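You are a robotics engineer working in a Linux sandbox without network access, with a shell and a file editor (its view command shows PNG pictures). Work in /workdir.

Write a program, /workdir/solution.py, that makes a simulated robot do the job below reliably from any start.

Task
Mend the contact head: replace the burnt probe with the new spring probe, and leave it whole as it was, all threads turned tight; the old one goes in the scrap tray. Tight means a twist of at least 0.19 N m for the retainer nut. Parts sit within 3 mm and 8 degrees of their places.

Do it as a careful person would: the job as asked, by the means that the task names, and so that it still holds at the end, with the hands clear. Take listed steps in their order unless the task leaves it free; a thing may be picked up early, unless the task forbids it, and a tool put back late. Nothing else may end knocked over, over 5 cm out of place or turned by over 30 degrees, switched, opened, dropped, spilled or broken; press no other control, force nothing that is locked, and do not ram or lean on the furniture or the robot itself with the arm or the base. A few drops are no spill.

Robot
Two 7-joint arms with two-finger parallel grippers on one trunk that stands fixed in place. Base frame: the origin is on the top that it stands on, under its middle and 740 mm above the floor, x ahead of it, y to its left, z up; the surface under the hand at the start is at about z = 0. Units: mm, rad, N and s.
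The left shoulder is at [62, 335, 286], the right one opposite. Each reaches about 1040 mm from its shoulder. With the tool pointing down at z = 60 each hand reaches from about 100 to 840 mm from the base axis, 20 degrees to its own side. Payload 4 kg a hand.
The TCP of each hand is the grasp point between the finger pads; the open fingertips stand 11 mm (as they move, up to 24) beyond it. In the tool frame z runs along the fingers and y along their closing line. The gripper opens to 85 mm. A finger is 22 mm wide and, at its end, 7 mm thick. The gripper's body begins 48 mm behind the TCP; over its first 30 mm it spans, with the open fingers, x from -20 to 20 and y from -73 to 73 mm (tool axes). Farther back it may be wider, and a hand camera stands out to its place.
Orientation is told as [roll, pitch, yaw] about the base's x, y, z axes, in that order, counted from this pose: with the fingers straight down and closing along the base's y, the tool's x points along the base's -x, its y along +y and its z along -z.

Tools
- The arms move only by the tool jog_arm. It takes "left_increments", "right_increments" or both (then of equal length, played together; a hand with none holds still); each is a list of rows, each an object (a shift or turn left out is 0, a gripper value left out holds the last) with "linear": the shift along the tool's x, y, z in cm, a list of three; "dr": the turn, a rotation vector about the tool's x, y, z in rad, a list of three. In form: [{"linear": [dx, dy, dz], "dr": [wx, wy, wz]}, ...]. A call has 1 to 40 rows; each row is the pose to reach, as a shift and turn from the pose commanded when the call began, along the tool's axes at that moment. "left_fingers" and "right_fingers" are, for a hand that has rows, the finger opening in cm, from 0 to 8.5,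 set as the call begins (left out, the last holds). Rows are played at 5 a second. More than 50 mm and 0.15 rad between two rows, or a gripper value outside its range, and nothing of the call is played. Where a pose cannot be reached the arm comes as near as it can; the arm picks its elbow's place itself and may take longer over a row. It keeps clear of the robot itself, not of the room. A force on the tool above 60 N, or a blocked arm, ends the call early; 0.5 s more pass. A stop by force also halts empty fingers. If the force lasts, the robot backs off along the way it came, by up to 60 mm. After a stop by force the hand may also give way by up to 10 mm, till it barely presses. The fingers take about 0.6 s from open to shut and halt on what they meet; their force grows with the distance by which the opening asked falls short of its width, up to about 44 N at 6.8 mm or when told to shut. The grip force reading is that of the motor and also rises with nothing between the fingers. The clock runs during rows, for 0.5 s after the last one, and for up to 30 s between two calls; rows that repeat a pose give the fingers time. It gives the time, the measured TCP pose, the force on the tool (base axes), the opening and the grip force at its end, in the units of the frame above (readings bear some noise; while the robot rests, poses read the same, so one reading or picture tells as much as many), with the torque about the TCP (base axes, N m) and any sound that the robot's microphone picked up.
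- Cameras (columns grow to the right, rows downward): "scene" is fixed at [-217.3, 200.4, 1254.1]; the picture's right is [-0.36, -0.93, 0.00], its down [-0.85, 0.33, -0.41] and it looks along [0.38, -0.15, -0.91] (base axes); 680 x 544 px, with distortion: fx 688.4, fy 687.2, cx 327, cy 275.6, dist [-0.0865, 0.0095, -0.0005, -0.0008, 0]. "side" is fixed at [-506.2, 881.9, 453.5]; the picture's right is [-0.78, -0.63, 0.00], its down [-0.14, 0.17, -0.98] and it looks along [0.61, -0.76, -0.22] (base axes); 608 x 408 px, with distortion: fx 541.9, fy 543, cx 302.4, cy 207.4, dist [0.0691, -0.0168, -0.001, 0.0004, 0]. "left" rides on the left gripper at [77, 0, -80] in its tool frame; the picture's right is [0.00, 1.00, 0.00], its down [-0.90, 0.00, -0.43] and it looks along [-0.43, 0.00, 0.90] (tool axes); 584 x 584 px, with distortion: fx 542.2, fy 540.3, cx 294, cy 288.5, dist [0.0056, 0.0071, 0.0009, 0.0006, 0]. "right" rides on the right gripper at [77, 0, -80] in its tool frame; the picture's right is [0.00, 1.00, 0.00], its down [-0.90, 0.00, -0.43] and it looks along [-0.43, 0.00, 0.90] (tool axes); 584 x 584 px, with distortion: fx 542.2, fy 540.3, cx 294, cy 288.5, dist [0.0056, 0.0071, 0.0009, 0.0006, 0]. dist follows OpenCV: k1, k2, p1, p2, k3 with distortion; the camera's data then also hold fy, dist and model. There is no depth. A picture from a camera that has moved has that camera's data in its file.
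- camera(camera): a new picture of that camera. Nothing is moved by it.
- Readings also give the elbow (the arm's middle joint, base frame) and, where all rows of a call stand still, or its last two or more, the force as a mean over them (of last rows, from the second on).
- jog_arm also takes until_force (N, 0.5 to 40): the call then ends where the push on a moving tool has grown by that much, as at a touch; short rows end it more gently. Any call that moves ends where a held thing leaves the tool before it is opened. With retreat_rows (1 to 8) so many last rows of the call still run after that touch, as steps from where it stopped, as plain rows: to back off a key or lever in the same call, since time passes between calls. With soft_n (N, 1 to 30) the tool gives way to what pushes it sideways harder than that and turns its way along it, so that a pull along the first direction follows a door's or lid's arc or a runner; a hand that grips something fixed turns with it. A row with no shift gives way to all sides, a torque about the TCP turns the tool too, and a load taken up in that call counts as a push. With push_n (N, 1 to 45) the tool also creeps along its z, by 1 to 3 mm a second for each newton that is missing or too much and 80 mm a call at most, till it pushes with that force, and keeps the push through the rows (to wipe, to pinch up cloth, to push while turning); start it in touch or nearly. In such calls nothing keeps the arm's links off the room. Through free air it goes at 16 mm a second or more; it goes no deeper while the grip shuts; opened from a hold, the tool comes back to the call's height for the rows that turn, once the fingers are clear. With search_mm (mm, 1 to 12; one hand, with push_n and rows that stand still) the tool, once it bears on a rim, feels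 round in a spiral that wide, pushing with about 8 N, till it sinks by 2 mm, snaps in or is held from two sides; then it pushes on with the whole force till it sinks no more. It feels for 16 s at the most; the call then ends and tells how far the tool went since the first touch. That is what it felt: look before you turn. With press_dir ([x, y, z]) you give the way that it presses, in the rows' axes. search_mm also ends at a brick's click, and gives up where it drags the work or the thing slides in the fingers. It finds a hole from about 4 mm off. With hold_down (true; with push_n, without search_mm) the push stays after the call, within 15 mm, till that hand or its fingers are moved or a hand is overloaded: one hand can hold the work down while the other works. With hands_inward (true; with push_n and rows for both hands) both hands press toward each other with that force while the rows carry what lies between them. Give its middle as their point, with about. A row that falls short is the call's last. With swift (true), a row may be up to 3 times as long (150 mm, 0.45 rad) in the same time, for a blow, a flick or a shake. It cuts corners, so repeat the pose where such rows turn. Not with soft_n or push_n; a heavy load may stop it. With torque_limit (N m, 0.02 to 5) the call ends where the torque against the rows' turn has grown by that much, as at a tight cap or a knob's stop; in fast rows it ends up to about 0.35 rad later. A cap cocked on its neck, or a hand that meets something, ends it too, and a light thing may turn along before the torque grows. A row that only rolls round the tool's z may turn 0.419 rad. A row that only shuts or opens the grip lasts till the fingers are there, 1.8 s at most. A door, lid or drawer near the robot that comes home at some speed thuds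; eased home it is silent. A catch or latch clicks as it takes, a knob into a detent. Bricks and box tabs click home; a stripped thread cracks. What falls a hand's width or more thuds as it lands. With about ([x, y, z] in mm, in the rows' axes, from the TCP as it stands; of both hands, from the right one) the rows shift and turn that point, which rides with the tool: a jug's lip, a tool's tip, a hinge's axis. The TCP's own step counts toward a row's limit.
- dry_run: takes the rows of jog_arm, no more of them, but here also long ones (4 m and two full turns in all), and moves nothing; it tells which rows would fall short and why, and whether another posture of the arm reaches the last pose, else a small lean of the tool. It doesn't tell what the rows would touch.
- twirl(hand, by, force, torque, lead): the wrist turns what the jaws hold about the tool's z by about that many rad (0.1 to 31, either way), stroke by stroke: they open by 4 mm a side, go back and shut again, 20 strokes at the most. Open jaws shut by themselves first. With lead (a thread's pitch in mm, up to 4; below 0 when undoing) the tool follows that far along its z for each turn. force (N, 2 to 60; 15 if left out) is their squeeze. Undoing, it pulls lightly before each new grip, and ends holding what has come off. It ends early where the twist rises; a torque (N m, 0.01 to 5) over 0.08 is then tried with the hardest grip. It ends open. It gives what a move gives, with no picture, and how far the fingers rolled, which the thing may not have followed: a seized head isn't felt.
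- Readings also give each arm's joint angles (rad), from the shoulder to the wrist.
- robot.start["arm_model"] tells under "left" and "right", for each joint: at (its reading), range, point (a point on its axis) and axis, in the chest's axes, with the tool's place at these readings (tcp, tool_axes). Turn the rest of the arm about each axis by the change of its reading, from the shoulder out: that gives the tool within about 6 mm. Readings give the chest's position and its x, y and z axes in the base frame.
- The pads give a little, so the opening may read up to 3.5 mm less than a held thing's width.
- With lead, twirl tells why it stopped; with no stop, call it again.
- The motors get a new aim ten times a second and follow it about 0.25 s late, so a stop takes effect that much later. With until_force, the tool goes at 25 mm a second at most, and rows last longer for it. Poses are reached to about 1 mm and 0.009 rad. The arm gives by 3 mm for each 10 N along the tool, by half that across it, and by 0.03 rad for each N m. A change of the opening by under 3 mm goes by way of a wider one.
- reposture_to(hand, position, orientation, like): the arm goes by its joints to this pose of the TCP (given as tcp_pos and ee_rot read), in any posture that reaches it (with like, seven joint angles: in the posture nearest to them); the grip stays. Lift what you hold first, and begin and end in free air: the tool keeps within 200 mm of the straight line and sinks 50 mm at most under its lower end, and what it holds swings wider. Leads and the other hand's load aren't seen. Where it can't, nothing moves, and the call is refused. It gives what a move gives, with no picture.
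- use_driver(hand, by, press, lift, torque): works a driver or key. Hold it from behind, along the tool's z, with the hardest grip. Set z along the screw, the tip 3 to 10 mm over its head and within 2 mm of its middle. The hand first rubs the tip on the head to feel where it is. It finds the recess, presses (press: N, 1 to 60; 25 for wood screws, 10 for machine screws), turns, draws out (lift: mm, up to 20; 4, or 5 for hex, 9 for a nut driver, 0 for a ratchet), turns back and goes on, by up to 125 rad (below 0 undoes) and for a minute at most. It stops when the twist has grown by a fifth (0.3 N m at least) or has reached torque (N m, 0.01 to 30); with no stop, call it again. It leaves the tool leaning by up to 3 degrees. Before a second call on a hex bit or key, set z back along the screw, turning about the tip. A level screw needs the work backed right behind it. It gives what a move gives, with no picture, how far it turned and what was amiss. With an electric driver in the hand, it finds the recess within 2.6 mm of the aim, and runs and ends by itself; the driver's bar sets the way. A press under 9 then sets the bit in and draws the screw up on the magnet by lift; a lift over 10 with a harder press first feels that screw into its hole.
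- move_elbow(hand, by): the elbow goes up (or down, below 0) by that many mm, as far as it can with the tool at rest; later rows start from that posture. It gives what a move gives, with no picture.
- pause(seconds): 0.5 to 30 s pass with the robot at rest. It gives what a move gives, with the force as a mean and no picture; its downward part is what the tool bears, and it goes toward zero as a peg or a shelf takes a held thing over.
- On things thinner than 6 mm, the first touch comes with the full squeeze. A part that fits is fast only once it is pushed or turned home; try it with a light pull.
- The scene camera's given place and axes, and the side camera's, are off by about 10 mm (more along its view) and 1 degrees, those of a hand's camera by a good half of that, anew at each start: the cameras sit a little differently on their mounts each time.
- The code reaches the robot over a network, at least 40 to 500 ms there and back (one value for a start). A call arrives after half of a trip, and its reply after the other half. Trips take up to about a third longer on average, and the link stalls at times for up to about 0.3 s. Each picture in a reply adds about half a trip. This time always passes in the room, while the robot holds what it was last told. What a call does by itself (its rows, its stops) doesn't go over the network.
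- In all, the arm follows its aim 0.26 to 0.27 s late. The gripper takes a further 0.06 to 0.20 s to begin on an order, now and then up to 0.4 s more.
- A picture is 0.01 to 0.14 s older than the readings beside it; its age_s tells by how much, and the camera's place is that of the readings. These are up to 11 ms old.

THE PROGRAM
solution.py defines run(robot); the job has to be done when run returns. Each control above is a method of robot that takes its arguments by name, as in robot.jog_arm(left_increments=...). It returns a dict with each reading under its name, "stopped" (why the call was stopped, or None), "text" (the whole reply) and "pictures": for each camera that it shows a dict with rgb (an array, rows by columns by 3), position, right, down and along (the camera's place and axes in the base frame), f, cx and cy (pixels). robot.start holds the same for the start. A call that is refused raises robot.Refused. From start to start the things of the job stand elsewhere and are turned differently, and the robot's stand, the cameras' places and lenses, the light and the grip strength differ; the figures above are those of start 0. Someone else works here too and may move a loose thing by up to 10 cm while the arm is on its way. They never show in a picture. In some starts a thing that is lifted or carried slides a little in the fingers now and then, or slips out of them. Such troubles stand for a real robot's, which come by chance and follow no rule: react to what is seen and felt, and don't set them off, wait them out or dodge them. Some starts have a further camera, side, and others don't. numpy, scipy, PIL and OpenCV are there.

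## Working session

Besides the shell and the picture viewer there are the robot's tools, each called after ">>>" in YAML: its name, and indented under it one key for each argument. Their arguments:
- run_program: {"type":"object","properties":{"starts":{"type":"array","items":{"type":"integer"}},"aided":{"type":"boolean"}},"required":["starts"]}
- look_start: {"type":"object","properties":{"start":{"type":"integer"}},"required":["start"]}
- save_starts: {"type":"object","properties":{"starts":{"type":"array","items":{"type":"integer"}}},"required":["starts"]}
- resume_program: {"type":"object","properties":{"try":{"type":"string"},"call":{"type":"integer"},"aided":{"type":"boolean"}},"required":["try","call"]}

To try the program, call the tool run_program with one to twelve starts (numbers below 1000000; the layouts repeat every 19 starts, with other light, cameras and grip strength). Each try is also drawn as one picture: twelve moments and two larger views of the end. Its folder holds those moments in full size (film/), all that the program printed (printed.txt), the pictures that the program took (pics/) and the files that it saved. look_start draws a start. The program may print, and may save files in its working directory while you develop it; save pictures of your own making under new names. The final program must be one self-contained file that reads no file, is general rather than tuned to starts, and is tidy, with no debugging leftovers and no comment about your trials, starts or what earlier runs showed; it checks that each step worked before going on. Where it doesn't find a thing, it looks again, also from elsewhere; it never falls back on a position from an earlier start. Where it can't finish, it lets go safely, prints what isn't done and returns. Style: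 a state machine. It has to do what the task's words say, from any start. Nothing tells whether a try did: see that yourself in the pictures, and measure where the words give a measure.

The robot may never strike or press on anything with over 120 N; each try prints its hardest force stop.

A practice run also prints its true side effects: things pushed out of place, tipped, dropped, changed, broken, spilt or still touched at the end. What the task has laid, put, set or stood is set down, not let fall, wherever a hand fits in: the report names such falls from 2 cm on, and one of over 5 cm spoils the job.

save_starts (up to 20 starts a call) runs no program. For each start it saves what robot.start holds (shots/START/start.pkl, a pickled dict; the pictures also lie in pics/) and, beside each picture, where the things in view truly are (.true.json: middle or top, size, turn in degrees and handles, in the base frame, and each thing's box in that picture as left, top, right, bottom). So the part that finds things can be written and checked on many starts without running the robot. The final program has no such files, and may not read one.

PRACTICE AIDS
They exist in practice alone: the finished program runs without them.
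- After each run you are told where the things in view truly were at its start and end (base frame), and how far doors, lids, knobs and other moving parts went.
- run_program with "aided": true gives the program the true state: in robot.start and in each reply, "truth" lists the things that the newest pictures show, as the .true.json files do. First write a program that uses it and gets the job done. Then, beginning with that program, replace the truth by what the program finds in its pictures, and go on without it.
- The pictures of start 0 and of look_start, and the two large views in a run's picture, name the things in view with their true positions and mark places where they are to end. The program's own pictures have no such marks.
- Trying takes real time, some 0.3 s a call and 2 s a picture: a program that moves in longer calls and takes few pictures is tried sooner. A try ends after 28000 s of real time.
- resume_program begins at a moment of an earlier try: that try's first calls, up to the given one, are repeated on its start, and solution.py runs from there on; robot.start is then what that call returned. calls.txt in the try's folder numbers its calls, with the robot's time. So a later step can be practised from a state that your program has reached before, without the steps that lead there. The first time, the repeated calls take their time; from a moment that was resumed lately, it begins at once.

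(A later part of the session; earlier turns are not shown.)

```bash
cd /workdir; cat src/a_base.py src/b_parts.py src/c_view.py
```

```text
"""Mend the contact head: swap its burnt probe for the new one and close it again.

Units are mm, rad and N. A pose is a 4 x 4 matrix in the base frame, whose
z = 0 is the bench top. A part's own frame has its origin in the middle of its
underside, x along its length and z up. A stance is a tool pose with a level
closing line, given as (x, y, z, heading, tilt): the heading is the side on
which the hand camera stands, and the tilt swings the fingers toward that side.
"""
import itertools

import cv2
import numpy as np
from scipy.optimize import least_squares
from scipy.spatial.transform import Rotation


class Trouble(Exception):
    """A step did not work. Its weight counts against the program's patience."""

    def __init__(self, reason, weight=1):
        super().__init__(reason)
        self.weight = weight


# ---------------------------------------------------------------- geometry

def frame(x=0.0, y=0.0, z=0.0, yaw=0.0, pitch=0.0, roll=0.0):
    """The pose at (x, y, z), turned about z, then its own y, then its own x."""
    pose = np.eye(4)
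    pose[:3, :3] = Rotation.from_euler('ZYX', [yaw, pitch, roll]).as_matrix()
    pose[:3, 3] = x, y, z
    return pose


def moved(pose, points):
    return np.asarray(points, float) @ pose[:3, :3].T + pose[:3, 3]


def carried(poses, points):
    """The same points moved by each of several poses."""
    return np.tensordot(poses[..., :3, :], np.c_[points, np.ones(len(points))], (-1, -1)).swapaxes(-1, -2)


def inverse(pose):
    return np.linalg.inv(pose)


def wrap(angle, period=2 * np.pi):
    return (angle + period / 2) % period - period / 2


def yaw_of(pose):
    return np.arctan2(pose[1, 0], pose[0, 0])


def length(vectors):
    return np.linalg.norm(vectors, axis=-1)


def ranked(costs, usable):
    """The indices of the usable entries, the cheapest first."""
    order = np.argsort(costs, kind='stable')
    return order[usable[order]]


def tool_poses(stances):
    """The tool's pose for each stance."""
    stances = np.asarray(stances, float)
    ch, sh = np.cos(stances[..., 3]), np.sin(stances[..., 3])
    ct, st = np.cos(stances[..., 4]), np.sin(stances[..., 4])
    poses = np.zeros(stances.shape[:-1] + (4, 4))
    poses[..., :3, 0] = np.stack([ch * ct, sh * ct, st], -1)
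    poses[..., :2, 1] = np.stack([sh, -ch], -1)
    poses[..., :3, 2] = np.stack([ch * st, sh * st, -ct], -1)
    poses[..., :3, 3] = stances[..., :3]
    poses[..., 3, 3] = 1
    return poses


def stance_of(poses):
    """The stance nearest to each tool pose."""
    return np.concatenate([poses[..., :3, 3], np.arctan2(poses[..., 0, 1:2], -poses[..., 1, 1:2]),
                           np.arctan2(poses[..., 2, 0:1], -poses[..., 2, 2:3])], -1)


def raised(stances, by):
    return np.asarray(stances, float) + np.array([0, 0, by, 0, 0])


# ---------------------------------------------------------------- the things of the job

FINGER_PLAY = 22.0   # how much wider than a part the fingers open for it


def prism(outline, bottom, top):
    return np.array([[x, y, z] for z in (bottom, top) for x, y in outline], float)


def slab(long, wide, bottom, top, chamfer=0.0):
    a, b = long / 2, wide / 2
    corner = [(a, b - chamfer), (a - chamfer, b)] if chamfer else [(a, b)]
    return prism([(x * i, y * j) for x, y in corner for i in (1, -1) for j in (1, -1)], bottom, top)


def drum(radius, bottom, top, x=0.0, y=0.0):
    angles = np.linspace(0, 2 * np.pi, 24, endpoint=False)
    return prism(np.c_[x + radius * np.cos(angles), y + radius * np.sin(angles)], bottom, top)


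def lattice(xs, ys, zs):
    return np.array(list(itertools.product(xs, ys, zs)), float)


class Shape:
    """A thing as a few convex pieces, and the colour that tells it from the bench.

    A solid is (pose, half sizes, rounding): a box that the hand has to keep clear of.
    """

    root = np.array([0, 0, 12.0])   # the solids reach this far into what they stand on

    def __init__(self, name, colour, pieces):
        self.name, self.colour, self.pieces = name, colour, pieces
        self.bounds = [(piece.min(0), piece.max(0)) for piece in pieces]
        self.corners = np.concatenate(pieces)
        self.size = np.ptp(self.corners, axis=0)
        self.middle = np.array([0, 0, self.size[2] / 2])
        self.round = abs(self.size[0] - self.size[1]) < 0.1

    def at(self, pose):
        return [moved(pose, piece) for piece in self.pieces]

    def face(self, pose):
        """The pieces that show in the shape's colour at this pose."""
        return self.pieces

    def solids(self, pose):
        return [(pose @ frame(*(low + high - self.root) / 2), (high - low + self.root) / 2, 0.0) for low, high in self.bounds]


class Part(Shape):
    """A shape that is handled.

    tips: how far over its underside the fingers end when it stands upright.
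    holds: where the pads find a hold when they close along its y, and along its z.
    leans: the (pitch, roll) in degrees at which it also rests on the bench, the easiest to set upright first.
    """

    root = np.zeros(3)

    def __init__(self, name, colour, pieces, tips, holds, leans):
        super().__init__(name, colour, pieces)
        self.tips, self.holds = tips, dict(zip((1, 2), holds))
        self.width, self.opening = self.size[1], self.size[1] + FINGER_PLAY
        self.ribs = self.corners[::3] if self.round else np.concatenate([self.corners * [k, 1, 1] for k in (1, 0.6, 0.2)])
        between = np.concatenate([np.linspace(piece[:, None], piece, 13).reshape(-1, 3) for piece in pieces])
        self.filling = between[np.unique(np.round(between * 16 / self.size.max()), axis=0, return_index=True)[1]]
        turns = [frame(pitch=pitch, roll=roll) @ frame(*-self.middle) for pitch, roll in np.radians([(0, 0), *leans])]
        self.rests = [frame(z=-moved(turn, self.corners)[:, 2].min()) @ turn for turn in turns]

    def turned(self, pose, yaw=0.0, roll=0.0):
        """A pose turned about the part's own middle."""
        return pose @ frame(*self.middle, yaw, 0, roll) @ frame(*-self.middle)

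    def likeness(self, pose, known):
        """Of the poses with the same outline as this one, the nearest to a known pose; if round, one with y level."""
        if self.round:
            return self.turned(pose, np.arctan2(pose[2, 1], pose[2, 0]))
        return max((self.turned(pose, yaw, roll) for yaw in (0, np.pi) for roll in (0, np.pi)),
                   key=lambda twin: twin[:3, 2] @ known[:3, 2] + 0.3 * twin[:3, 0] @ known[:3, 0])

    def pinched(self, grip):
        """The pose in the tool frame that closing pads make of this one, and the axis that they close along."""
        axis = 2 if abs(grip[1, 2]) > 0.7 else 1
        if self.round and axis == 1:
            grip = self.turned(grip, np.arctan2(-grip[1, 0], grip[1, 1]))
        turn = np.eye(4)
        turn[:3, :3] = Rotation.from_rotvec(np.cross(grip[:3, axis], [0, np.sign(grip[1, axis]), 0])).as_matrix()
        middle = moved(grip, self.middle)
        return frame(middle[0], 0, middle[2]) @ turn @ frame(*-middle) @ grip, axis


class Probe(Part):
    def __init__(self, name, colour):
        super().__init__(name, colour, [drum(6, 0, 30), np.r_[drum(2.5, 30, 43), drum(1, 46, 46)]], 17.5,
                         [lattice([0], [0], range(1, 30)), lattice((-2, 2), (-2, 2), [23])], [(90, 0)])


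class Nut(Part):
    """A knurled drum on a collar. Where it does not face upward it mirrors the bench, and so does not show."""

    def __init__(self):
        super().__init__('nut', 'grey', [drum(7.7, 0, 10), drum(12, 10, 23)], 9.3,
                         [lattice([0], [0], range(11, 23)), lattice(range(-6, 7, 3), range(-6, 7, 3), [11.5])],
                         [(67, 0), (90, 0), (180, 0)])
        self.top, self.underside = [drum(12, 23, 23)], [self.pieces[0], drum(12, 10, 10)]

    def face(self, pose):
        up = pose[2, :3]
        if abs(up[2]) > 0.95:
            return self.top if up[2] > 0 else self.underside
        return [piece[(piece[:, :2] @ up[:2] > -3) | (up[2] * (piece[:, 2] - piece[:, 2].mean()) > 1)]
                for piece in self.pieces]


class Tray(Shape):
    FLOOR = 4.0

    def __init__(self):
        super().__init__('scrap tray', 'orange', [slab(130, 100, 0, 30, 6)])
        self.walls = ([slab(10, 102, 0, 30) + [x, 0, 0] for x in (-61, 61)]
                      + [slab(132, 10, 0, 30) + [0, y, 0] for y in (-46, 46)])

    def solids(self, pose):
        return ([(pose @ frame(x), np.array([4, 50, 30]), 0.0) for x in (-61, 61)]
                + [(pose @ frame(0, y), np.array([65, 4, 30]), 0.0) for y in (-46, 46)]
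                + [(pose, np.array([65, 50, self.FLOOR]), 0.0)])


class Leaflet(Shape):
    """A sheet that leans back from its front edge, the local x axis, onto a leg."""

    LEAN = 0.47

    def __init__(self):
        self.sheet = frame(roll=-self.LEAN)
        super().__init__('leaflet', 'paper', [moved(self.sheet, slab(420, 1, 0, 297))])
        self.wedge = np.r_[self.corners, slab(430, 200, 0, 0) + [0, 97, 0]]

    def solids(self, pose):
        return [(pose @ self.sheet @ frame(0, 1, 148), np.array([210, 2, 149]), 0.0),
                (pose @ frame(0, 140, 80), np.array([210, 55, 80]), 0.0),
                (pose @ frame(0, 105, 10), np.array([210, 90, 10]), 0.0)]


GUARD = Part('guard', None, [np.r_[slab(146, 40, 0, 58, 3), slab(140, 34, 62, 62, 3)]], 38.0,
             [lattice(range(-70, 71, 5), [0], range(3, 59, 5)), lattice((-71, 71), range(-17, 18), [31])],
             [(90, 0), (0, 90), (0, 180)])
RETAINER = Part('retainer', 'green', [slab(130, 24, 0, 10, 4)], 1.8,
                [lattice(range(-60, 61, 3), [0], (2, 5, 8)), lattice(range(-60, 61, 4), (-9, -3, 3, 9), [5])], [])
NUT = Nut()
OLD, NEW = Probe('burnt probe', 'brown'), Probe('new probe', 'brass')
TRAY = Tray()
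BLOCK = Shape('spares block', 'paper', [slab(60, 44, 0, 16)])
HEAD = Shape('contact head', 'thing', [slab(208, 72, 0, 10, 6), slab(156, 52, 10, 40, 3),
                                       slab(136, 32, 40, 46, 3), slab(16, 92, 14, 30), drum(4, 46, 80)])
LEAFLET = Leaflet()

SOCKETS = (-52.0, -26.0, 26.0, 52.0)                                     # along the head
SEATED = [Probe('probe', 'brass') for _ in SOCKETS]
SEATS = {GUARD: 40.0, NUT: 72.0, RETAINER: 62.0, OLD: 32.0, NEW: 32.0}   # heights on the head
NUT_ON_STUD = 79.5                                                       # its height before the thread has caught
BOLTS = [drum(4.8, 11.2, 11.2, x, y) for x in (-92.0, 92.0) for y in (-24.0, 24.0)]


def with_leaflet(*shapes):
    return {shape: shape.pieces for shape in shapes} | {LEAFLET: [LEAFLET.wedge]}


# For each part, the things whose colour may be taken for it, and the pieces of them to leave out of a search.
LOOKALIKES = {GUARD: with_leaflet(HEAD, RETAINER, NUT, OLD, NEW, *SEATED)
              | {TRAY: [slab(160, 130, 0, 36)], BLOCK: [slab(84, 68, 0, 20)]},
              NUT: with_leaflet(HEAD, BLOCK, GUARD), RETAINER: with_leaflet(),
              OLD: with_leaflet() | {TRAY: TRAY.walls}, NEW: with_leaflet(*SEATED)}


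# ---------------------------------------------------------------- pictures

MAT_BLUENESS = 0.16   # half the log ratio of the bench mat's blue to its red in white light


def ramp(values, zero, one):
    return np.clip((values - zero) / (one - zero), 0, 1)


def camera_pose(picture):
    pose = np.eye(4)
    pose[:3, :3] = Rotation.from_matrix(np.transpose([picture[key] for key in ('right', 'down', 'along')])).as_matrix()
    pose[:3, 3] = picture['position']
    return pose


def sample(image, pixels):
    """The image's values at these (column, row) places; zero outside it."""
    flat = np.nan_to_num(pixels.reshape(-1, 2), nan=-9).astype(np.float32)
    padded = np.pad(flat, ((0, -len(flat) % 512), (0, 0))).reshape(-1, 512, 2)
    return cv2.remap(image, padded, None, cv2.INTER_LINEAR).ravel()[:len(flat)].reshape(pixels.shape[:-1])


def finger_pieces(opening):
    """The parts of the gripper that its own camera sees, in the tool frame."""
    side, tip = opening / 2, finger_tip(opening)
    right = [prism([(x, y) for x in (-11.5, 11.5) for y in (side, side + 8)], tip - 40, tip + 1),
             np.r_[prism([(x, side + y) for x in (-12, 12) for y in (8, 13)], tip - 40, tip - 8),
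                   prism([(x, side + y) for x in (-14, 14) for y in (3, 22)], tip - 50, tip - 32)],
             np.r_[prism([(x, side + y) for x in (-20, 20) for y in (3, 26)], tip - 60, tip - 38),
                   prism([(x, y) for x in (-20, 20) for y in (20, 78)], -70, tip - 70)]]
    return right + [piece * [1, -1, 1] for piece in right]


class View:
    """A picture with its camera, and its colours as measured against the blue bench mat."""

    def __init__(self, picture, arm=None):
        self.arm = arm
        self.given = camera_pose(picture)
        self.tool, self.opening = (arm.pose.copy(), arm.width) if arm else (None, None)
        self.focal = np.array([picture['f'], picture.get('fy', picture['f'])])
        self.centre = np.array([picture['cx'], picture['cy']])
        self.distortion = picture.get('dist', [0] * 5)
        rgb = cv2.GaussianBlur(picture['rgb'].astype(np.float32), (0, 0), 0.7)
        logs = np.log(rgb + 6)
        warm = (logs[..., 0] - logs[..., 2]) / 2
        mat = warm <= max(min(-0.085, np.percentile(warm, 10) + 0.05), np.percentile(warm, 1))
        grey = np.exp(np.median(logs[mat], axis=0) + [MAT_BLUENESS, 0, -MAT_BLUENESS])
        logs = np.log(rgb + 6 * grey / grey.mean())
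        red, green, blue = np.moveaxis(logs - np.median(logs[mat], axis=0), -1, 0)
        self.warm, self.verdant, self.light = np.float16([(red - blue) / 2, green - (red + blue) / 2, (red + green + blue) / 3])

    @property
    def camera(self):
        return self.tool @ self.arm.mount if self.arm else self.given

    def colour(self, name):
        """How well each pixel matches a colour, from 0 to 1."""
        warm, verdant, light = (image.astype(np.float32) for image in (self.warm, self.verdant, self.light))
        neutral = ramp(np.abs(verdant), 0.09, 0.05) * ramp(warm, 0.4, 0.3)
        return {'bench': lambda: ramp(np.hypot(warm, verdant), 0.1, 0.04),
                'thing': lambda: ramp(warm, 0.01, 0.17),
                'grey': lambda: ramp(warm, 0.02, 0.14) * neutral * ramp(light, -1.1, -0.8),
                'paper': lambda: ramp(warm, 0.03, 0.18) * neutral * ramp(light, -0.6, -0.3),
                'green': lambda: ramp(verdant, 0.02, 0.14) * ramp(warm, 0.5, 0.38),
                'brass': lambda: ramp(verdant - 0.14 * warm, 0.0, 0.08) * ramp(warm, 0.26, 0.4),
                'brown': lambda: np.maximum(0.5 * ramp(light, -0.4, -0.8),
                                            ramp(warm, 0.17, 0.25) * ramp(verdant, 0.06, 0.01)
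                                            * ramp(warm + 0.3 * light, 0.44, 0.34) * ramp(light, -0.3, -0.6)),
                'orange': lambda: ramp(warm, 0.15, 0.55) * ramp(verdant, 0.12, 0.05),
                'dark': lambda: ramp(light, 0.2, -1.2)}[name]()

    def glass(self, shown):
        """Votes for a clear thing where the mat shows: 1 within the outline of its fine lines, below 0 on plain mat."""
        matlike = cv2.erode(np.float32(np.hypot(self.warm, self.verdant) < 0.12) * shown, np.ones((9, 9)))
        light = cv2.GaussianBlur(self.light.astype(np.float32), (0, 0), 0.9)
        slopes = np.dstack([cv2.Sobel(light, -1, 1, 0), cv2.Sobel(light, -1, 0, 1)]) * matlike[..., None]
        slopes -= cv2.blur(slopes, (11, 11)) / np.maximum(cv2.blur(matlike, (11, 11)), 0.01)[..., None] * matlike[..., None]
        lines = 0
        for angle in np.arange(12) * np.pi / 12:
            normal, stroke = np.float32([np.cos(angle), np.sin(angle)]), np.zeros((21, 21), np.uint8)
            cv2.line(stroke, *(np.int32(16 * (10 + side * normal[::-1] * [1, -1])) for side in (-9, 9)), 255, 1, cv2.LINE_AA, 4)
            lines = np.maximum(lines, np.abs(cv2.filter2D(slopes @ normal, -1, stroke / np.float32(stroke.sum()))))
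        marked = np.uint8(lines > 3 * np.median(lines[matlike > 0])) if matlike.any() else np.uint8(matlike)
        _, blobs, stats, _ = cv2.connectedComponentsWithStats(cv2.dilate(marked, np.ones((7, 7))))
        votes = np.full(light.shape, -0.5, np.float32)
        for blob in np.flatnonzero(stats[1:, cv2.CC_STAT_AREA] > 600) + 1:
            cv2.fillConvexPoly(votes, cv2.convexHull(cv2.findNonZero(marked * (blobs == blob))), 1)
        return votes * matlike

    def pixels(self, points):
        """Where points given in the camera's frame appear; nan far outside the picture."""
        flat = points[..., :2] / np.maximum(points[..., 2:], 1)
        x, y, square = flat[..., 0], flat[..., 1], (flat ** 2).sum(-1)
        k1, k2, p1, p2, k3 = self.distortion
        near = np.minimum(square, 0.8)
        gain = 1 + near * (k1 + near * (k2 + near * k3))
        shift = np.stack([2 * p1 * x * y + p2 * (square + 2 * x * x), p1 * (square + 2 * y * y) + 2 * p2 * x * y], -1)
        return (flat * gain[..., None] + shift * (square < 0.8)[..., None]) * self.focal + self.centre

    def project(self, points):
        return self.pixels(moved(inverse(self.camera), points))

    def cover(self, pieces, margin=0):
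        """A mask of what convex pieces, given in the base frame, cover in the picture."""
        mask = np.zeros(self.warm.shape, np.uint8)
        for piece in pieces:
            points = moved(inverse(self.camera), piece)
            ahead = points[:, 2] > 20
            cuts = [a + (b - a) * (a[2] - 20) / (a[2] - b[2]) for a in points[ahead] for b in points[~ahead]]
            if ahead.any():
                corners = np.round(self.pixels(np.array([*points[ahead], *cuts]))).astype(np.int32)
                cv2.fillConvexPoly(mask, cv2.convexHull(corners), 1)
        return cv2.dilate(mask, np.ones((2 * margin + 1, 2 * margin + 1), np.uint8))

    def open_to_view(self, hiding=(), margin=3):
        """1 where neither the camera's own fingers nor the hiding pieces show."""
        fingers = [moved(self.tool, piece) for piece in finger_pieces(self.opening)] if self.arm else []
        return (1 - self.cover([*fingers, *hiding], margin)).astype(np.float32)

    def over_mat(self):
        """1 within the outline of all that shows of the bench mat."""
        mask = np.zeros(self.warm.shape, np.float32)
        mat = cv2.erode(np.uint8(self.colour('bench') * self.open_to_view() > 0.5), np.ones((9, 9)))
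        return cv2.fillConvexPoly(mask, cv2.convexHull(cv2.findNonZero(mat)), 1) if mat.any() else mask
```

```bash
cd /workdir; cat src/d_fit.py src/d_sight.py
```

```text
# ---------------------------------------------------------------- finding things in pictures

def inner_points(pieces):
    """Points well inside convex pieces."""
    points = []
    for piece in pieces:
        middle = piece.mean(0)
        corners = piece[::max(1, len(piece) // 12)]
        points += [middle + (corners - middle) * share for share in (0.35, 0.75)]
    return np.concatenate(points)


def outer_points(pieces, margin):
    """Points on the bench that ring the footprint of convex pieces."""
    footprint = np.concatenate(pieces)[:, :2]
    angles = np.linspace(0, 2 * np.pi, 16, endpoint=False)
    grown = (footprint[:, None] + margin * np.c_[np.cos(angles), np.sin(angles)]).reshape(-1, 2)
    ring = cv2.convexHull(grown.astype(np.float32))[:, 0]
    ring = np.r_[ring, ring[:1]]
    way = np.r_[0, np.cumsum(length(np.diff(ring, axis=0)))]
    marks = np.linspace(0, way[-1], 24, endpoint=False)
    return np.c_[np.interp(marks, way, ring[:, 0]), np.interp(marks, way, ring[:, 1]), np.zeros(24)]


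def search(views, marks, centre, radius, step, yaws, hiding=()):
    """Slide and turn a pattern over the bench; gives its best pose and score.

    Each mark is (points, colour, weight). A mark adds its weight times the mean
    match at those of its points that are seen, less where few of them are.
    """
    border = int(max(length(points[:, :2]).max() for points, _, _ in marks) / step) + 2
    count = 2 * int(radius / step) + 1
    ticks = (np.arange(count + 2 * border) - border - count // 2) * step
    grid = np.stack(np.meshgrid(centre[0] + ticks, centre[1] + ticks, indexing='ij'), -1)
    masks = [view.open_to_view(hiding) for view in views]
    colours = {name: [view.colour(name) * mask for view, mask in zip(views, masks)]
               for name in {colour for _, colour, _ in marks}}
    layers = {}

    def layer(colour, height):
        if (colour, height) not in layers:
            points = np.concatenate([grid, np.full(grid.shape[:2] + (1,), height)], -1)
            places = [view.project(points) for view in views]
            seen = sum(sample(mask, place) for mask, place in zip(masks, places))
            match = sum(sample(image, place) for image, place in zip(colours[colour], places))
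            layers[colour, height] = np.stack([match / np.maximum(seen, 1), np.minimum(seen, 1)])
        return layers[colour, height]

    best = -np.inf, None
    for yaw in yaws:
        score = 0
        for points, colour, weight in marks:
            cells = np.round(moved(frame(yaw=yaw), points) / step).astype(int)
            match, seen = sum(layer(colour, k * step)[:, border + i:, border + j:][:, :count, :count]
                              for i, j, k in cells) / len(cells)
            score = score + weight * match / np.maximum(seen, 0.6)
        i, j = np.unravel_index(score.argmax(), score.shape)
        if score[i, j] > best[0]:
            best = score[i, j], frame(*grid[border + i, border + j], yaw=yaw)
    return best[1], best[0]


def outline(view, pieces, to_camera):
    """Points on the outline of convex pieces: in their own frame, in the picture, and the outward normals."""
    flats = [view.pixels(moved(to_camera, piece)).astype(np.float32) for piece in pieces]
    orders = [cv2.convexHull(flat, returnPoints=False)[:, 0] for flat in flats]
    points, normals = [], []
    for index, (piece, flat, order) in enumerate(zip(pieces, flats, orders)):
        following = np.roll(order, -1)
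        edges = flat[following] - flat[order]
        way = np.r_[0, np.cumsum(length(edges))]
        count = int(np.clip(way[-1] / 4, 16, 160))
        marks = (np.arange(count) + 0.5) * way[-1] / count
        edge = np.searchsorted(way, marks) - 1
        share = ((marks - way[edge]) / length(edges)[edge])[:, None]
        normal = edges[edge, ::-1] * [1, -1] / length(edges)[edge, None]
        places = flat[order[edge]] + share * edges[edge]
        others = [flats[k][orders[k]] for k in range(len(pieces)) if k != index]
        bare = [all(cv2.pointPolygonTest(hull, tuple(map(float, place)), True) < -1 for hull in others)
                for place in places]
        points.append((piece[order[edge]] * (1 - share) + piece[following[edge]] * share)[bare])
        normals.append(normal[bare])
    points = np.concatenate(points)
    return points, view.pixels(moved(to_camera, points)), np.concatenate(normals)


def edges(image, mask, places, normals, reach):
    """How far out along its normal each place has a falling edge, whether it has one, whether it is in view."""
    offsets = np.arange(-reach - 2.5, reach + 2.6, 0.5)
    profiles = sample(image, places[:, None] + offsets[:, None] * normals[:, None])
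    sums = np.cumsum(np.pad(profiles, ((0, 0), (1, 0))), axis=1)
    fall = (sums[:, 5:-6] - sums[:, :-11] - sums[:, 11:] + sums[:, 6:-5]) / 5
    offsets = offsets[5:-5]
    peak = np.clip((fall * (1 - 0.4 * np.abs(offsets) / reach)).argmax(1), 1, len(offsets) - 2)
    before, top, after = (fall[np.arange(len(fall)), peak + k] for k in (-1, 0, 1))
    offset = offsets[peak] + 0.5 * np.clip((after - before) / np.maximum(2 * (2 * top - before - after), 1e-6), -1, 1)
    shown = [sample(mask, places + normals * shift[:, None]) > 0.99 for shift in (0 * offset, offset - 3, offset + 3)]
    return offset, (top > 0.15) & np.all(shown, axis=0), shown[0]


def align(targets, to_camera, spread, reaches):
    """Fit outlines to colour edges; gives the parameters and the share of the outline that fits.

    Each target is (view, pieces, colour, mask). to_camera(parameters, view) is the
    pose of the pieces in the camera's frame. The parameters start at zero and are
    expected within their spread. Each colour may bleed over its edge by a pixel or so.
    """
    views = list({id(target[0]): target[0] for target in targets}.values())
    colours = sorted({target[2] for target in targets})
    images = {key: view.colour(key[1]) for key, view in {(id(t[0]), t[2]): t[0] for t in targets}.items()}
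    count, spread = len(spread), np.r_[spread, np.full(len(colours), 0.3)]
    parameters, share = np.zeros(len(spread)), 0.0
    for reach in reaches:
        matches, expected = [], 0
        for view, pieces, colour, mask in targets:
            points, places, normals = outline(view, pieces, to_camera(parameters[:count], view))
            offset, found, shown = edges(images[id(view), colour], mask, places, normals, reach)
            matches.append((view, count + colours.index(colour), points[found],
                            (places + normals * offset[:, None])[found], normals[found]))
            expected += shown.sum()
        if sum(len(match[2]) for match in matches) < 12:
            return parameters[:count], 0.0

        def misfit(values):
            poses = {id(view): to_camera(values[:count], view) for view in views}
            return np.concatenate([((view.pixels(moved(poses[id(view)], points)) - places) * normals).sum(1)
                                   + values[bleed] for view, bleed, points, places, normals in matches]
                                  + [values / spread])

        solution = least_squares(misfit, parameters, x_scale=spread, loss='soft_l1', f_scale=max(0.5, reach / 8),
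                                 max_nfev=15)
        parameters = solution.x
        share = (np.abs(solution.fun[:-len(spread)]) < 2).sum() / max(expected, 1)
    return parameters[:count], share


def refine(shape, pose, views, hiding=(), spread=(10, 10, 0.2), reaches=(12, 6, 3)):
    """Shift and turn a shape that rests on a level surface till it fits the pictures."""
    def placed(values):
        return frame(*pose[:2, 3] + values[:2], yaw=values[2]) @ frame(*-pose[:2, 3]) @ pose

    targets = [(view, shape.face(pose), shape.colour, view.open_to_view(hiding)) for view in views]
    values, share = align(targets, lambda values, view: inverse(view.camera) @ placed(values), spread, reaches)
    return placed(values), share


def head_marks():
    top = [(x, y, 72) for x in (-58, -40, -20, 20, 40, 58) for y in (-6, 6)]
    rim = [(x, y, 10) for x in (-98, -60, -25, 25, 60, 98) for y in (-30, 30)] + [(-98, 0, 10), (98, 0, 10)]
    ring = outer_points(HEAD.pieces[:1], 16)
    return [(np.array(top, float), 'green', 0.45), (np.array(rim, float), 'thing', 0.2),
            (ring, 'bench', 0.35), (ring, 'paper', -0.35)]


def leaflet_marks():
    face = moved(LEAFLET.sheet, [(x, 0, z) for x in np.linspace(-195, 195, 7) for z in (14, 70, 160, 270)])
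    foot = moved(LEAFLET.sheet, [(x, 0, 14) for x in np.linspace(-198, 198, 15)])
    ahead = np.array([(x, -14, 0) for x in np.linspace(-198, 198, 15)] + [(x, 10, 0) for x in (-226, 226)] * 2, float)
    return [(face, 'thing', 0.3), (face, 'bench', -0.6), (foot, 'paper', 0.4), (foot, 'bench', -0.4),
            (ahead, 'bench', 0.3), (ahead, 'paper', -0.4)]


def plain_marks(shape):
    return [(inner_points(shape.face(np.eye(4))), shape.colour, 1.0), (outer_points(shape.pieces, 9), shape.colour, -1.0)]


def calibrate(arm, head, views):
    """Fit the hand camera's mount and the head's place to views of the head from several sides.

    The head's whole outline gives a first fit, its bolts and its plate's edge the fine one.
    """
    mount, retainer = arm.mount, moved(frame(z=SEATS[RETAINER]), RETAINER.pieces[0])
    spread = [10, 10, 15, 0.02, 0.02, 0.02, 10, 10, 0.03]

    def poses(values):
        return mount @ frame(*values[:6]), head @ frame(values[6], values[7], yaw=values[8])

    def to_camera(values, view):
        new_mount, new_head = poses(values)
        return inverse(view.tool @ new_mount) @ new_head

    targets = [(view, HEAD.pieces[:2] + [retainer], 'thing', view.open_to_view(margin=12)) for view in views]
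    mount, head = poses(align(targets, to_camera, spread, (40, 30, 20, 10, 5))[0])
    arm.mount, targets = mount, []
    for view in views:
        mask = view.open_to_view([moved(head, piece) for piece in HEAD.pieces[1:] + [retainer]], 4)
        targets += [(view, HEAD.pieces[:1], 'thing', mask)] + [(view, [bolt], 'dark', mask) for bolt in BOLTS]
    values, share = align(targets, to_camera, spread, (5, 3, 2))
    arm.mount, head = poses(values)
    return head, share


class Sighting:
    """What some views say about a part that may lie anyhow within a radius of a place.

    Each pixel votes for or against belonging to it, and a pose scores the votes
    within its outlines. Pixels off the mat or of things that look like the part
    say nothing, and those of things that may hide it say little against it.
    """

    def __init__(self, part, views, centre, radius, alike, hiding):
        self.part, self.views, self.centre, self.radius = part, views, np.array(centre[:2]), radius
        around = drum(radius, 0, 150, *self.centre)
        self.cameras = [inverse(view.camera) for view in views]
        self.random = np.random.default_rng(0)
        self.votes = []
        for view in views:
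            shown = view.open_to_view(alike) * view.over_mat()
            votes = view.glass(shown) if part is GUARD else (2 * view.colour(part.colour) - 1) * shown
            votes = np.where(view.cover(hiding, 2), np.maximum(votes, -0.3), votes)
            _, blobs, stats, _ = cv2.connectedComponentsWithStats(np.uint8(votes > 0))
            largest = 4 * np.prod(np.sort(part.size)[1:]) * (view.focal[0] / view.camera[2, 3]) ** 2
            mute = (blobs > 0) & ((stats[blobs, cv2.CC_STAT_AREA] > largest) | (view.cover([around]) == 0))
            self.votes.append(np.where(mute, 0, votes))

    def tally(self, poses, images=None):
        """For each pose the sum of the votes within its outlines, and their area, both in square mm."""
        faces = [self.part.face(pose) for pose in poses]
        points = np.concatenate([moved(pose, piece) for pose, face in zip(poses, faces) for piece in face])
        sums = np.zeros((len(poses), 2))
        for view, camera, votes in zip(self.views, self.cameras, images or self.votes):
            pixels = np.clip(np.round(view.pixels(moved(camera, points))), -300, 900).astype(np.int32)
            scales = (moved(camera, np.array(poses)[:, :3] @ np.r_[self.part.middle, 1])[:, 2] / view.focal[0]) ** 2
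            for index, face in enumerate(faces):
                count = sum(map(len, face))
                flat, pixels = pixels[:count], pixels[count:]
                x, y, wide, high = cv2.boundingRect(flat)
                window = votes[max(y, 0):max(y + high, 0), max(x, 0):max(x + wide, 0)]
                if window.size:
                    mask, flat = np.zeros(window.shape, np.uint8), flat - np.int32([max(x, 0), max(y, 0)])
                    for piece in face:
                        cv2.fillConvexPoly(mask, cv2.convexHull(flat[:len(piece)]), 1)
                        flat = flat[len(piece):]
                    area = cv2.countNonZero(mask) * scales[index]
                    sums[index] += cv2.mean(window, mask)[0] * area, area
        return sums.T

    def match(self, pose):
        """From -1 to 1, how well the pixels that have a say bear out a pose."""
        votes, area = self.tally([pose])[:, 0]
        cast = self.tally([pose], [np.abs(image) for image in self.votes])[0, 0]
        return votes / max(cast, 0.5 * area, 50.0 * len(self.views))

    def guesses(self, poses):
        """These poses, turned at random and shifted level to where a view has the part's colour."""
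        poses = np.array([frame(yaw=yaw) for yaw in self.random.uniform(0, 2 * np.pi, len(poses))]) @ poses
        for view, votes, batch in zip(self.views, self.votes, np.array_split(poses, len(self.views))):
            weights = np.maximum(cv2.blur(votes, (7, 7)) - 0.2, 1e-9).astype(float).ravel()
            picks = self.random.choice(weights.size, len(batch), p=weights / weights.sum())
            flat = (np.c_[np.unravel_index(picks, votes.shape)[::-1]] - view.centre) / view.focal
            eye, rays = view.camera[:3, 3], np.c_[flat, np.ones(len(batch))] @ view.camera[:3, :3].T
            middles = batch[:, :3] @ np.r_[self.part.middle, 1]
            spots = eye + rays * ((middles[:, 2] - eye[2]) / np.minimum(rays[:, 2], -0.3))[:, None]
            batch[:, :2, 3] += spots[:, :2] - middles[:, :2]
        return poses

    def improve(self, poses, reach, solids=(), level=True):
        """The best pose that steps of up to this reach lead to from these poses, and its score.

        A level step only slides the part and turns it about the vertical. It may not sink into the solids.
        """
        part = self.part

        def scored(poses):
            ribs = carried(poses, part.ribs)
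            sunk = np.maximum(0, -1.5 - np.minimum(gaps(ribs, solids), ribs[..., 2]).min(1))
            astray = np.maximum(0, length(ribs[..., :2].mean(1) - self.centre) - self.radius)
            votes, area = self.tally(poses)
            return votes - 0.03 * (sunk + astray) * area - astray

        arms = np.array([length(np.delete(part.size, axis)) / 2.5 for axis in range(3)])
        scores = scored(poses)
        for limit in np.geomspace(reach, 0.8, 12 if level else 36):
            keep = np.argsort(-scores)[:6]
            parents = poses[self.random.choice(keep, 48)]
            steps = self.random.normal(size=(48, 6)) * limit * self.random.uniform(0.15, 1, (48, 1))
            turns = np.einsum('nij,nj->ni', parents[:, :3, :3], steps[:, 3:] / arms)
            if level:
                steps[:, 2], turns = 0, turns * [0, 0, 1]
            children = parents.copy()
            children[:, :3, :3] = Rotation.from_rotvec(turns).as_matrix() @ parents[:, :3, :3]
            children[:, :3, 3] += steps[:, :3] + (parents - children)[:, :3, :3] @ part.middle
            poses, scores = np.r_[poses[keep], children], np.r_[scores[keep], scored(children)]
        return poses[scores.argmax()], scores.max()

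    def both_ways(self, poses, solids=(), level=True):
        """Improve poses, and for a round part also its best pose turned end for end."""
        reach = self.part.size.max() / 6
        pose, score = self.improve(poses, reach, solids, level)
        if not self.part.round or abs(pose[2, 2]) > 0.95:
            return pose, score
        middle = moved(pose, self.part.middle)
        twin = frame(*middle, np.pi) @ frame(*-middle) @ pose
        return max((pose, score), self.improve(twin[None], reach, solids, level), key=lambda found: found[1])

    def at_rest(self, solids=()):
        """The best pose and score for each way in which the part can rest on the bench."""
        return [self.both_ways(self.guesses(np.array([rest] * 300)), solids) for rest in self.part.rests]

    def best_pose(self, seats, solids):
        """The pose that fits best: at rest on the bench, at one of the seats, or askew against a solid."""
        part = self.part
        found = self.at_rest(solids) + [self.improve(seat[None], 1) for seat in seats]
        pose, score = max(found, key=lambda item: item[1])
        score += 0.05 * abs(score)
        leaning = np.array([frame(pitch=pitch, roll=roll) @ frame(*-part.middle)
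                            for pitch, roll in self.random.uniform(-np.pi / 2, np.pi / 2, (500, 2)) * [1, 1 + part.round]])
        leaning[:, 2, 3] -= carried(leaning, part.corners)[..., 2].min(1)
        perched = leaning + self.random.uniform(0, 80, (500, 1, 1)) * (frame(z=1) - np.eye(4))
        for starts in (self.guesses(leaning), self.guesses(perched), *(item[0][None] for item in found[-3:])):
            askew, better = self.both_ways(starts, solids, level=False)
            if better > score and gaps(moved(askew, part.filling), solids).min() < 5:
                pose, score = askew, better
        return pose
```

```bash
cd /workdir; cat src/e_arm.py src/f_space.py
```

```text
# ---------------------------------------------------------------- arms

READING_AXES = np.diag([-1.0, 1.0, -1.0])   # the tool's axes where its turn reads zero
WIDE_OPEN = 85.0
OVER_ALL = 330.0                            # a height of the TCP that clears all things on the bench
CROSSING = 32


class Arm:
    """One arm: its readings, its reach and its moves."""

    def __init__(self, robot, side):
        self.robot, self.side = robot, side
        start, model = robot.start, robot.start['arm_model'][side]
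        chest = np.eye(4)
        chest[:3, :3] = np.transpose(start['chest axes'])
        chest[:3, 3] = start['chest position']
        self.model_joints = np.array(model['at'])
        self.limits = np.array(model['range']).T
        self.points = moved(chest, model['point'])
        self.axes = np.array(model['axis']) @ chest[:3, :3].T
        self.axes /= length(self.axes)[:, None]
        self.model_tool = np.eye(4)
        self.model_tool[:3, :3] = np.transpose(model['tool_axes'])
        self.model_tool[:3, 3] = model['tcp']
        self.model_tool = chest @ self.model_tool
        self.shoulder = np.r_[self.points[0, :2], self.points[1, 2]]
        self.upper, self.fore, self.hand = length(np.diff(
            [*self.points[[1, 3, 5]], self.model_tool[:3, 3]], axis=0))
        self.roll_sense = np.sign(self.axes[6] @ self.model_tool[:3, 2])
        self.read(start)
        self.aim = self.pose.copy()
        self.opening = self.width
        self.home = raised(self.stance, max(0.0, 380 - self.stance[2]))
        self.mount = inverse(self.pose) @ camera_pose(start['pictures'][side])
        self.parked = False
        self.snapped = False     # whether a catch was last heard to take, rather than to let go

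    def read(self, reply):
        side = self.side
        self.pose = np.eye(4)
        self.pose[:3, :3] = Rotation.from_euler('xyz', reply[side + '_ee_rot']).as_matrix() @ READING_AXES
        self.pose[:3, 3] = reply[side + '_tcp_pos']
        self.stance = stance_of(self.pose)
        self.width = reply[side + '_width']
        self.force = np.array(reply.get(side + '_mean force', reply[side + '_force']))
        self.moment = np.array(reply[side + '_moment'])
        self.joints = np.array(reply[side + '_joint angles'])
        self.elbow = np.array(reply[side + '_elbow'])

    def call(self, control, **arguments):
        reply = getattr(self.robot, control)(**arguments)
        self.read(reply)
        heard = ' '.join(line for line in reply['text'].splitlines() if line.startswith('heard'))
        if 'snap' in heard or 'pop' in heard:
            self.snapped = heard.rfind('snap') > heard.rfind('pop')
        return reply

    def settle(self):
        self.call('pause', seconds=0.5)

    def twirl(self, **options):
        """Turn what is between the fingers; gives the reply's text."""
        reply = self.call('twirl', hand=self.side, **options)
        self.aim = self.pose.copy()
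        return reply['text']

    def look(self):
        self.settle()
        return View(self.robot.camera(camera=self.side)['pictures'][self.side], self)

    # Reach

    def links(self, stances):
        """Elbow and wrist for each stance with the elbow up, and whether the arm gets there."""
        poses = tool_poses(stances)
        along = poses[..., :3, 2]
        wrist = poses[..., :3, 3] - self.hand * along
        span = wrist - self.shoulder
        reach, radius = length(span), np.maximum(length(span[..., :2]), 1)
        cosine = (self.upper ** 2 + reach ** 2 - self.fore ** 2) / (2 * self.upper * reach)
        rise = np.arctan2(span[..., 2], radius) + np.arccos(np.clip(cosine, -1, 1))
        elbow = self.shoulder + self.upper * np.concatenate(
            [span[..., :2] * (np.cos(rise) / radius)[..., None], np.sin(rise)[..., None]], -1)
        forearm = np.einsum('...i,...ij->...j', wrist - elbow, poses[..., :3, :3]) / self.fore
        bend = np.arccos(np.clip(forearm[..., 2], -1, 1))
        roll = np.arctan2(forearm[..., 1], forearm[..., 0])
        slack = np.minimum.reduce([(reach - 256) / 100, (722 - reach) / 100, (radius - 180) / 100,
                                   (length(poses[..., :2, 3] - self.shoulder[:2]) - 150) / 100,
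                                   1.92 - bend, bend - 0.3, 2.5 - np.abs(roll)])
        return elbow, wrist, slack

    def azimuth(self, points):
        points = np.asarray(points)
        return np.arctan2(points[..., 1] - self.shoulder[1], points[..., 0] - self.shoulder[0])

    def chain(self, joints):
        """The tool's pose, the elbow and the wrist at these joint angles."""
        poses = [np.eye(4)]
        for point, axis, turn in zip(self.points, self.axes, joints - self.model_joints):
            step = np.eye(4)
            step[:3, :3] = Rotation.from_rotvec(axis * turn).as_matrix()
            step[:3, 3] = point - step[:3, :3] @ point
            poses.append(poses[-1] @ step)
        return poses[7] @ self.model_tool, moved(poses[3], self.points[3]), moved(poses[5], self.points[5])

    def posture(self, stance):
        """Joint angles that reach a stance with the elbow up."""
        goal, azimuth = tool_poses(stance), self.azimuth(stance)

        def misfit(joints):
            error = inverse(goal) @ self.chain(joints)[0]
            return np.r_[error[:3, 3], 300 * Rotation.from_matrix(error[:3, :3]).as_rotvec(), 30 * joints[2]]

        guess = [azimuth * self.axes[0, 2], 0.3, 0, 1.6, 0, 1.3, -self.roll_sense * wrap(stance[3] - azimuth)]
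        return least_squares(misfit, np.clip(guess, *(0.95 * self.limits)), bounds=self.limits).x

    def routes(self, goal):
        """Ways to a stance in batches, the shortest first: up, across by way of a third place, down.

        Each way is a list of stances from over the aim to the goal; the first CROSSING of them lead across.
        """
        ends = np.array([stance_of(self.aim), goal])
        rolled = -self.roll_sense * self.joints[6]
        twists = ends[:, 3] - self.azimuth(ends)
        ends[:, 3] = rolled + wrap(twists[0] - rolled), wrap(twists[1])
        heights, detours = np.arange(ends[:, 2].min(), max(OVER_ALL, ends[:, 2].min() + 1), 25), range(-240, 241, 60)
        knots = []
        for height, x, y, share in itertools.product(heights, detours, detours, (0.5, 0.0, 1.0)):
            first, last = np.maximum(ends, [-np.inf, -np.inf, height, -np.inf, -np.inf])
            between = first + (last - first) * [0.5, 0.5, 0.5, share, share] + [x, y, 0, 0, 0]
            knots.append([ends[0], first, between, last, ends[1]])
        knots = np.array(knots)
        knots = knots[np.argsort(length(np.diff(knots, axis=1) * [1, 1, 1, 30, 30]).sum(1), kind='stable')]
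        for batch in np.array_split(knots, len(knots) // 60):
            ways = np.concatenate([np.linspace(batch[:, k], batch[:, k + 1], count, axis=1)
                                   for k, count in ((1, CROSSING // 2), (2, CROSSING // 2), (3, 8))], axis=1)
            ways[..., 3] += self.azimuth(ways)
            yield ways

    def can_follow(self, ways):
        """Whether each way is in reach and does not swing round while the upper arm stands upright."""
        elbow, wrist, slack = self.links(ways)
        outward = wrist[..., :2] - self.shoulder[:2]
        lean = ((elbow[..., :2] - self.shoulder[:2]) * outward).sum(-1) / length(outward) / self.upper
        swing = (np.abs(wrap(np.diff(self.azimuth(wrist)))) * (lean[:, 1:] < 0.15)).sum(1)
        return (swing < 0.25) & (slack.min(1) > min(0.0, self.links(stance_of(self.aim))[2] - 0.03))

    # Moves

    def rows(self, poses):
        steps = inverse(self.aim) @ np.asarray(poses)
        return [{'linear': (step[:3, 3] / 10).tolist(),
                 'dr': Rotation.from_matrix(step[:3, :3]).as_rotvec().tolist()} for step in steps]

    def play(self, poses, opening=None, **stops):
        """Play tool poses as rows; if one of the stops asked for ended the move, gives the reason."""
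        for first in range(0, len(poses), 40):
            batch, options = poses[first:first + 40], dict(stops)
            if opening is not None:
                self.opening = opening
                options[self.side + '_fingers'] = opening / 10
            reply = self.call('jog_arm', **{self.side + '_increments': self.rows(batch)}, **options)
            if reply['stopped']:
                self.aim = self.pose.copy()
                if not stops or 'left the tool' in reply['stopped']:
                    raise Trouble(f'the {self.side} arm was stopped: {reply["stopped"]}')
                return reply['stopped']
            self.aim = np.array(batch[-1])
        return ''

    def follow(self, legs, step=40.0, **options):
        """Go along lists of stances in rows of about this length, pausing at the end of each."""
        poses = []
        for leg in legs:
            leg = np.array(leg, float)
            leg[:, 3] = np.unwrap(leg[:, 3])
            change = np.diff(leg, axis=0)
            effort = np.r_[0, np.cumsum(np.maximum(length(change[:, :3]) / step, length(change[:, 3:]) / 0.13))]
            if effort[-1] > 1e-3:
                marks = np.linspace(0, effort[-1], int(effort[-1]) + 2)
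                rows = np.transpose([np.interp(marks, effort, column) for column in leg.T])
                poses += [*tool_poses(rows[1:]), *tool_poses(leg[[-1, -1]])]
        return self.play(poses or [tool_poses(legs[-1][-1])], **options)

    def line(self, goal, step=40.0, **options):
        return self.follow([[stance_of(self.aim), goal]], step, **options)

    def lift(self, by, step=40.0, **options):
        return self.line(raised(stance_of(self.aim), by), step, **options)

    def feel_down(self, height, force=4.0, step=1.5):
        """Sink to this height of the TCP; gives whether something stopped the tool on the way."""
        goal = stance_of(self.aim)
        goal[2] = height
        touched = self.line(goal, step, until_force=force)
        if touched:
            self.settle()
            self.aim = tool_poses(np.r_[goal[:2], self.stance[2], goal[3:]])
        return touched

    def feel_for(self, height, below):
        """Sink till the tool is stopped, which is due at this height of the TCP; gives whether it was."""
        return self.feel_down(height + 12, 4, 5) or self.feel_down(height - below, 3)

    def trim(self, goal):
        """Correct what a move in free air has left of its way to a stance."""
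        for _ in range(4):
            self.settle()
            error = self.stance - goal
            if length(error[:2]) < 0.8 and abs(error[2]) < 1.2 and length(wrap(error[3:])) < 0.012:
                return
            if length(wrap(error[3:])) >= 0.012:
                self.aim = self.pose.copy()
            self.aim[:3, 3] = self.stance[:3]
            self.line(goal, 10)
        self.settle()
        if length(self.stance[:3] - goal[:3]) > 3:
            raise Trouble(f'the {self.side} arm does not reach its goal')

    def fingers(self, opening):
        self.play([self.aim], opening)
        self.settle()

    def keep_elbow_up(self):
        if abs(self.joints[2]) > 0.45:
            self.call('move_elbow', hand=self.side, by=200)

    def reposture(self, pose, joints):
        """Go to a pose by the joints; gives whether the arm found a way."""
        turn = Rotation.from_matrix(pose[:3, :3] @ READING_AXES).as_euler('xyz')
        try:
            reply = self.call('reposture_to', hand=self.side, position=pose[:3, 3].tolist(),
                              orientation=turn.tolist(), like=np.asarray(joints).tolist())
        except self.robot.Refused:
            return False
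        self.aim = np.array(self.pose if reply['stopped'] else pose)
        if reply['stopped']:
            raise Trouble(f'the {self.side} arm was stopped: {reply["stopped"]}')
        return True

    def rise(self, height=OVER_ALL):
        if self.aim[2, 3] < height:
            self.lift(height - self.aim[2, 3])

    def park(self):
        """Hold the hand high over the way from the shoulder to where it stood."""
        if not self.parked:
            self.rise()
            joints = np.array([self.azimuth(self.home) * self.axes[0, 2], 0, 0, 0.4, 0, 1.9, self.joints[6]])
            self.parked = self.reposture(self.chain(joints)[0], joints)

    def ready(self):
        """Bring the hand over its starting place with the elbow up and the wrist in mid range."""
        self.rise()
        stance = np.r_[self.home[:3], self.azimuth(self.home), 0]
        if not self.reposture(tool_poses(stance), self.posture(stance)) and self.parked:
            raise Trouble(f'the {self.side} arm finds no way down to the bench')
        self.parked = False


# ---------------------------------------------------------------- clearance

def rod(start, end, radius):
    """A solid is (pose, half sizes, rounding): this one is a capsule."""
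    start, end = np.asarray(start, float), np.asarray(end, float)
    way = end - start
    pose = frame(*(start + end) / 2, np.arctan2(way[1], way[0]), np.arctan2(-way[2], length(way[:2])))
    return pose, np.array([length(way) / 2, 0, 0]), radius


TRUNK = [rod((0, 0, 0), (0, 0, 40), 54), (frame(-25, 0, 85), np.array([100, 30, 18]), 0.0),
         rod((0, 0, 100), (-190, 0, 800), 24), (frame(-100, 0, 950), np.array([90, 140, 90]), 0.0)]
BENCH = frame(z=-500), np.array([3000, 3000, 500]), 0.0


def gaps(points, solids):
    """The distance from each point to the nearest solid."""
    flat = np.reshape(points, (-1, 3))
    nearest = np.full(len(flat), np.inf)
    for first in range(0, len(flat), 20000):
        batch, least = np.ascontiguousarray(flat[first:first + 20000].T, np.float32), nearest[first:first + 20000]
        for pose, half, rounding in solids:
            axes = np.float32(pose[:3, :3].T)
            excess = np.abs(axes @ batch - axes @ np.float32(pose[:3, 3:])) - np.float32(half)[:, None]
            gap = np.sqrt((np.maximum(excess, 0) ** 2).sum(0)) + np.minimum(excess.max(0), 0)
            np.minimum(least, gap - rounding, out=least)
    return nearest.reshape(np.shape(points)[:-1])


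def finger_tip(opening):
    """How far the fingertips stand beyond the TCP."""
    return np.interp(opening, [12, 25, 40, 60, 85], [24.2, 23.9, 22.6, 19.0, 11.0])


def hand_balls(opening):
    """Balls (x, y, z, radius) that cover the hand, in the tool frame."""
    side, tip = opening / 2, finger_tip(opening)
    half = [(x, side + 3.5, tip - 3, 3.6) for x in (-8, 0, 8)] + [(x, side + 5, tip - 14, 6) for x in (-5.5, 5.5)]
    half += [(0, side + 10, tip - 29, 12), (0, side + 14, tip - 45, 19), (0, side / 2 + 32, -45, 21),
             (0, side / 4 + 46, -68, 21), (0, 18, -62, 21), (60, 26, -154, 28)]
    middle = [(0, 0, -105, 42), (0, 0, -150, 48), (0, 0, -205, 50), (0, 0, -260, 50), (0, 0, -310, 55),
              (83, 0, -103, 28), (50, 0, -105, 22), (-42, 0, -107, 26)]
    return np.array(half + [(x, -y, z, r) for x, y, z, r in half] + middle, float)


def load_balls(part, grip):
    """Balls that cover a part held at this pose in the tool frame."""
    radius = min(part.size[1:]) / 2
    spots = [np.linspace(low + radius, high - radius, int((high - low) / radius / 1.5) + 1)
             if high - low > 2 * radius else [(low + high) / 2]
             for low, high in zip(part.corners.min(0), part.corners.max(0))]
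    centres = moved(grip, list(itertools.product(*spots)))
    return np.c_[centres, np.full(len(centres), radius)]


def clearance(arm, stances, balls, solids):
    """The least gap of hand and forearm at each stance."""
    centres = carried(tool_poses(stances), balls[:, :3])
    elbow, wrist, _ = arm.links(stances)
    forearm = np.stack([wrist + (elbow - wrist) * share for share in (0.25, 0.5, 0.75, 1.0)], -2)
    return np.minimum((gaps(centres, solids) - balls[:, 3]).min(-1), (gaps(forearm, solids) - 52).min(-1))


def tip_height(tools, opening):
    """How far the fingers' lowest corner is over the bench at each tool pose."""
    return tools[..., 2, 3] + finger_tip(opening) * tools[..., 2, 2] - 11 * np.abs(tools[..., 2, 0])


def bench_gap(tools, opening):
    """The like for the whole hand, whose body is to keep farther off; far below zero unless it points down."""
    body = hand_balls(opening)
    body = body[body[:, 2] < -30]
    gap = np.minimum(tip_height(tools, opening), (carried(tools, body[:, :3])[..., 2] - body[:, 3]).min(-1) - 6)
    return np.where((np.abs(tools[..., 2, 1]) < 0.06) & (tools[..., 2, 2] < -0.36), gap, -999)


def arm_solids(arm, moving):
    """What an arm puts in the way: its column, and when it stands by also its links."""
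    solids = [rod(arm.shoulder * [1, 1, 0], arm.shoulder, 54)]
    if not moving:
        _, elbow, wrist = arm.chain(arm.joints)
        solids += [rod(arm.shoulder, elbow, 56), rod(elbow, wrist, 52), rod(wrist, arm.pose[:3, 3], 80)]
    return solids
```

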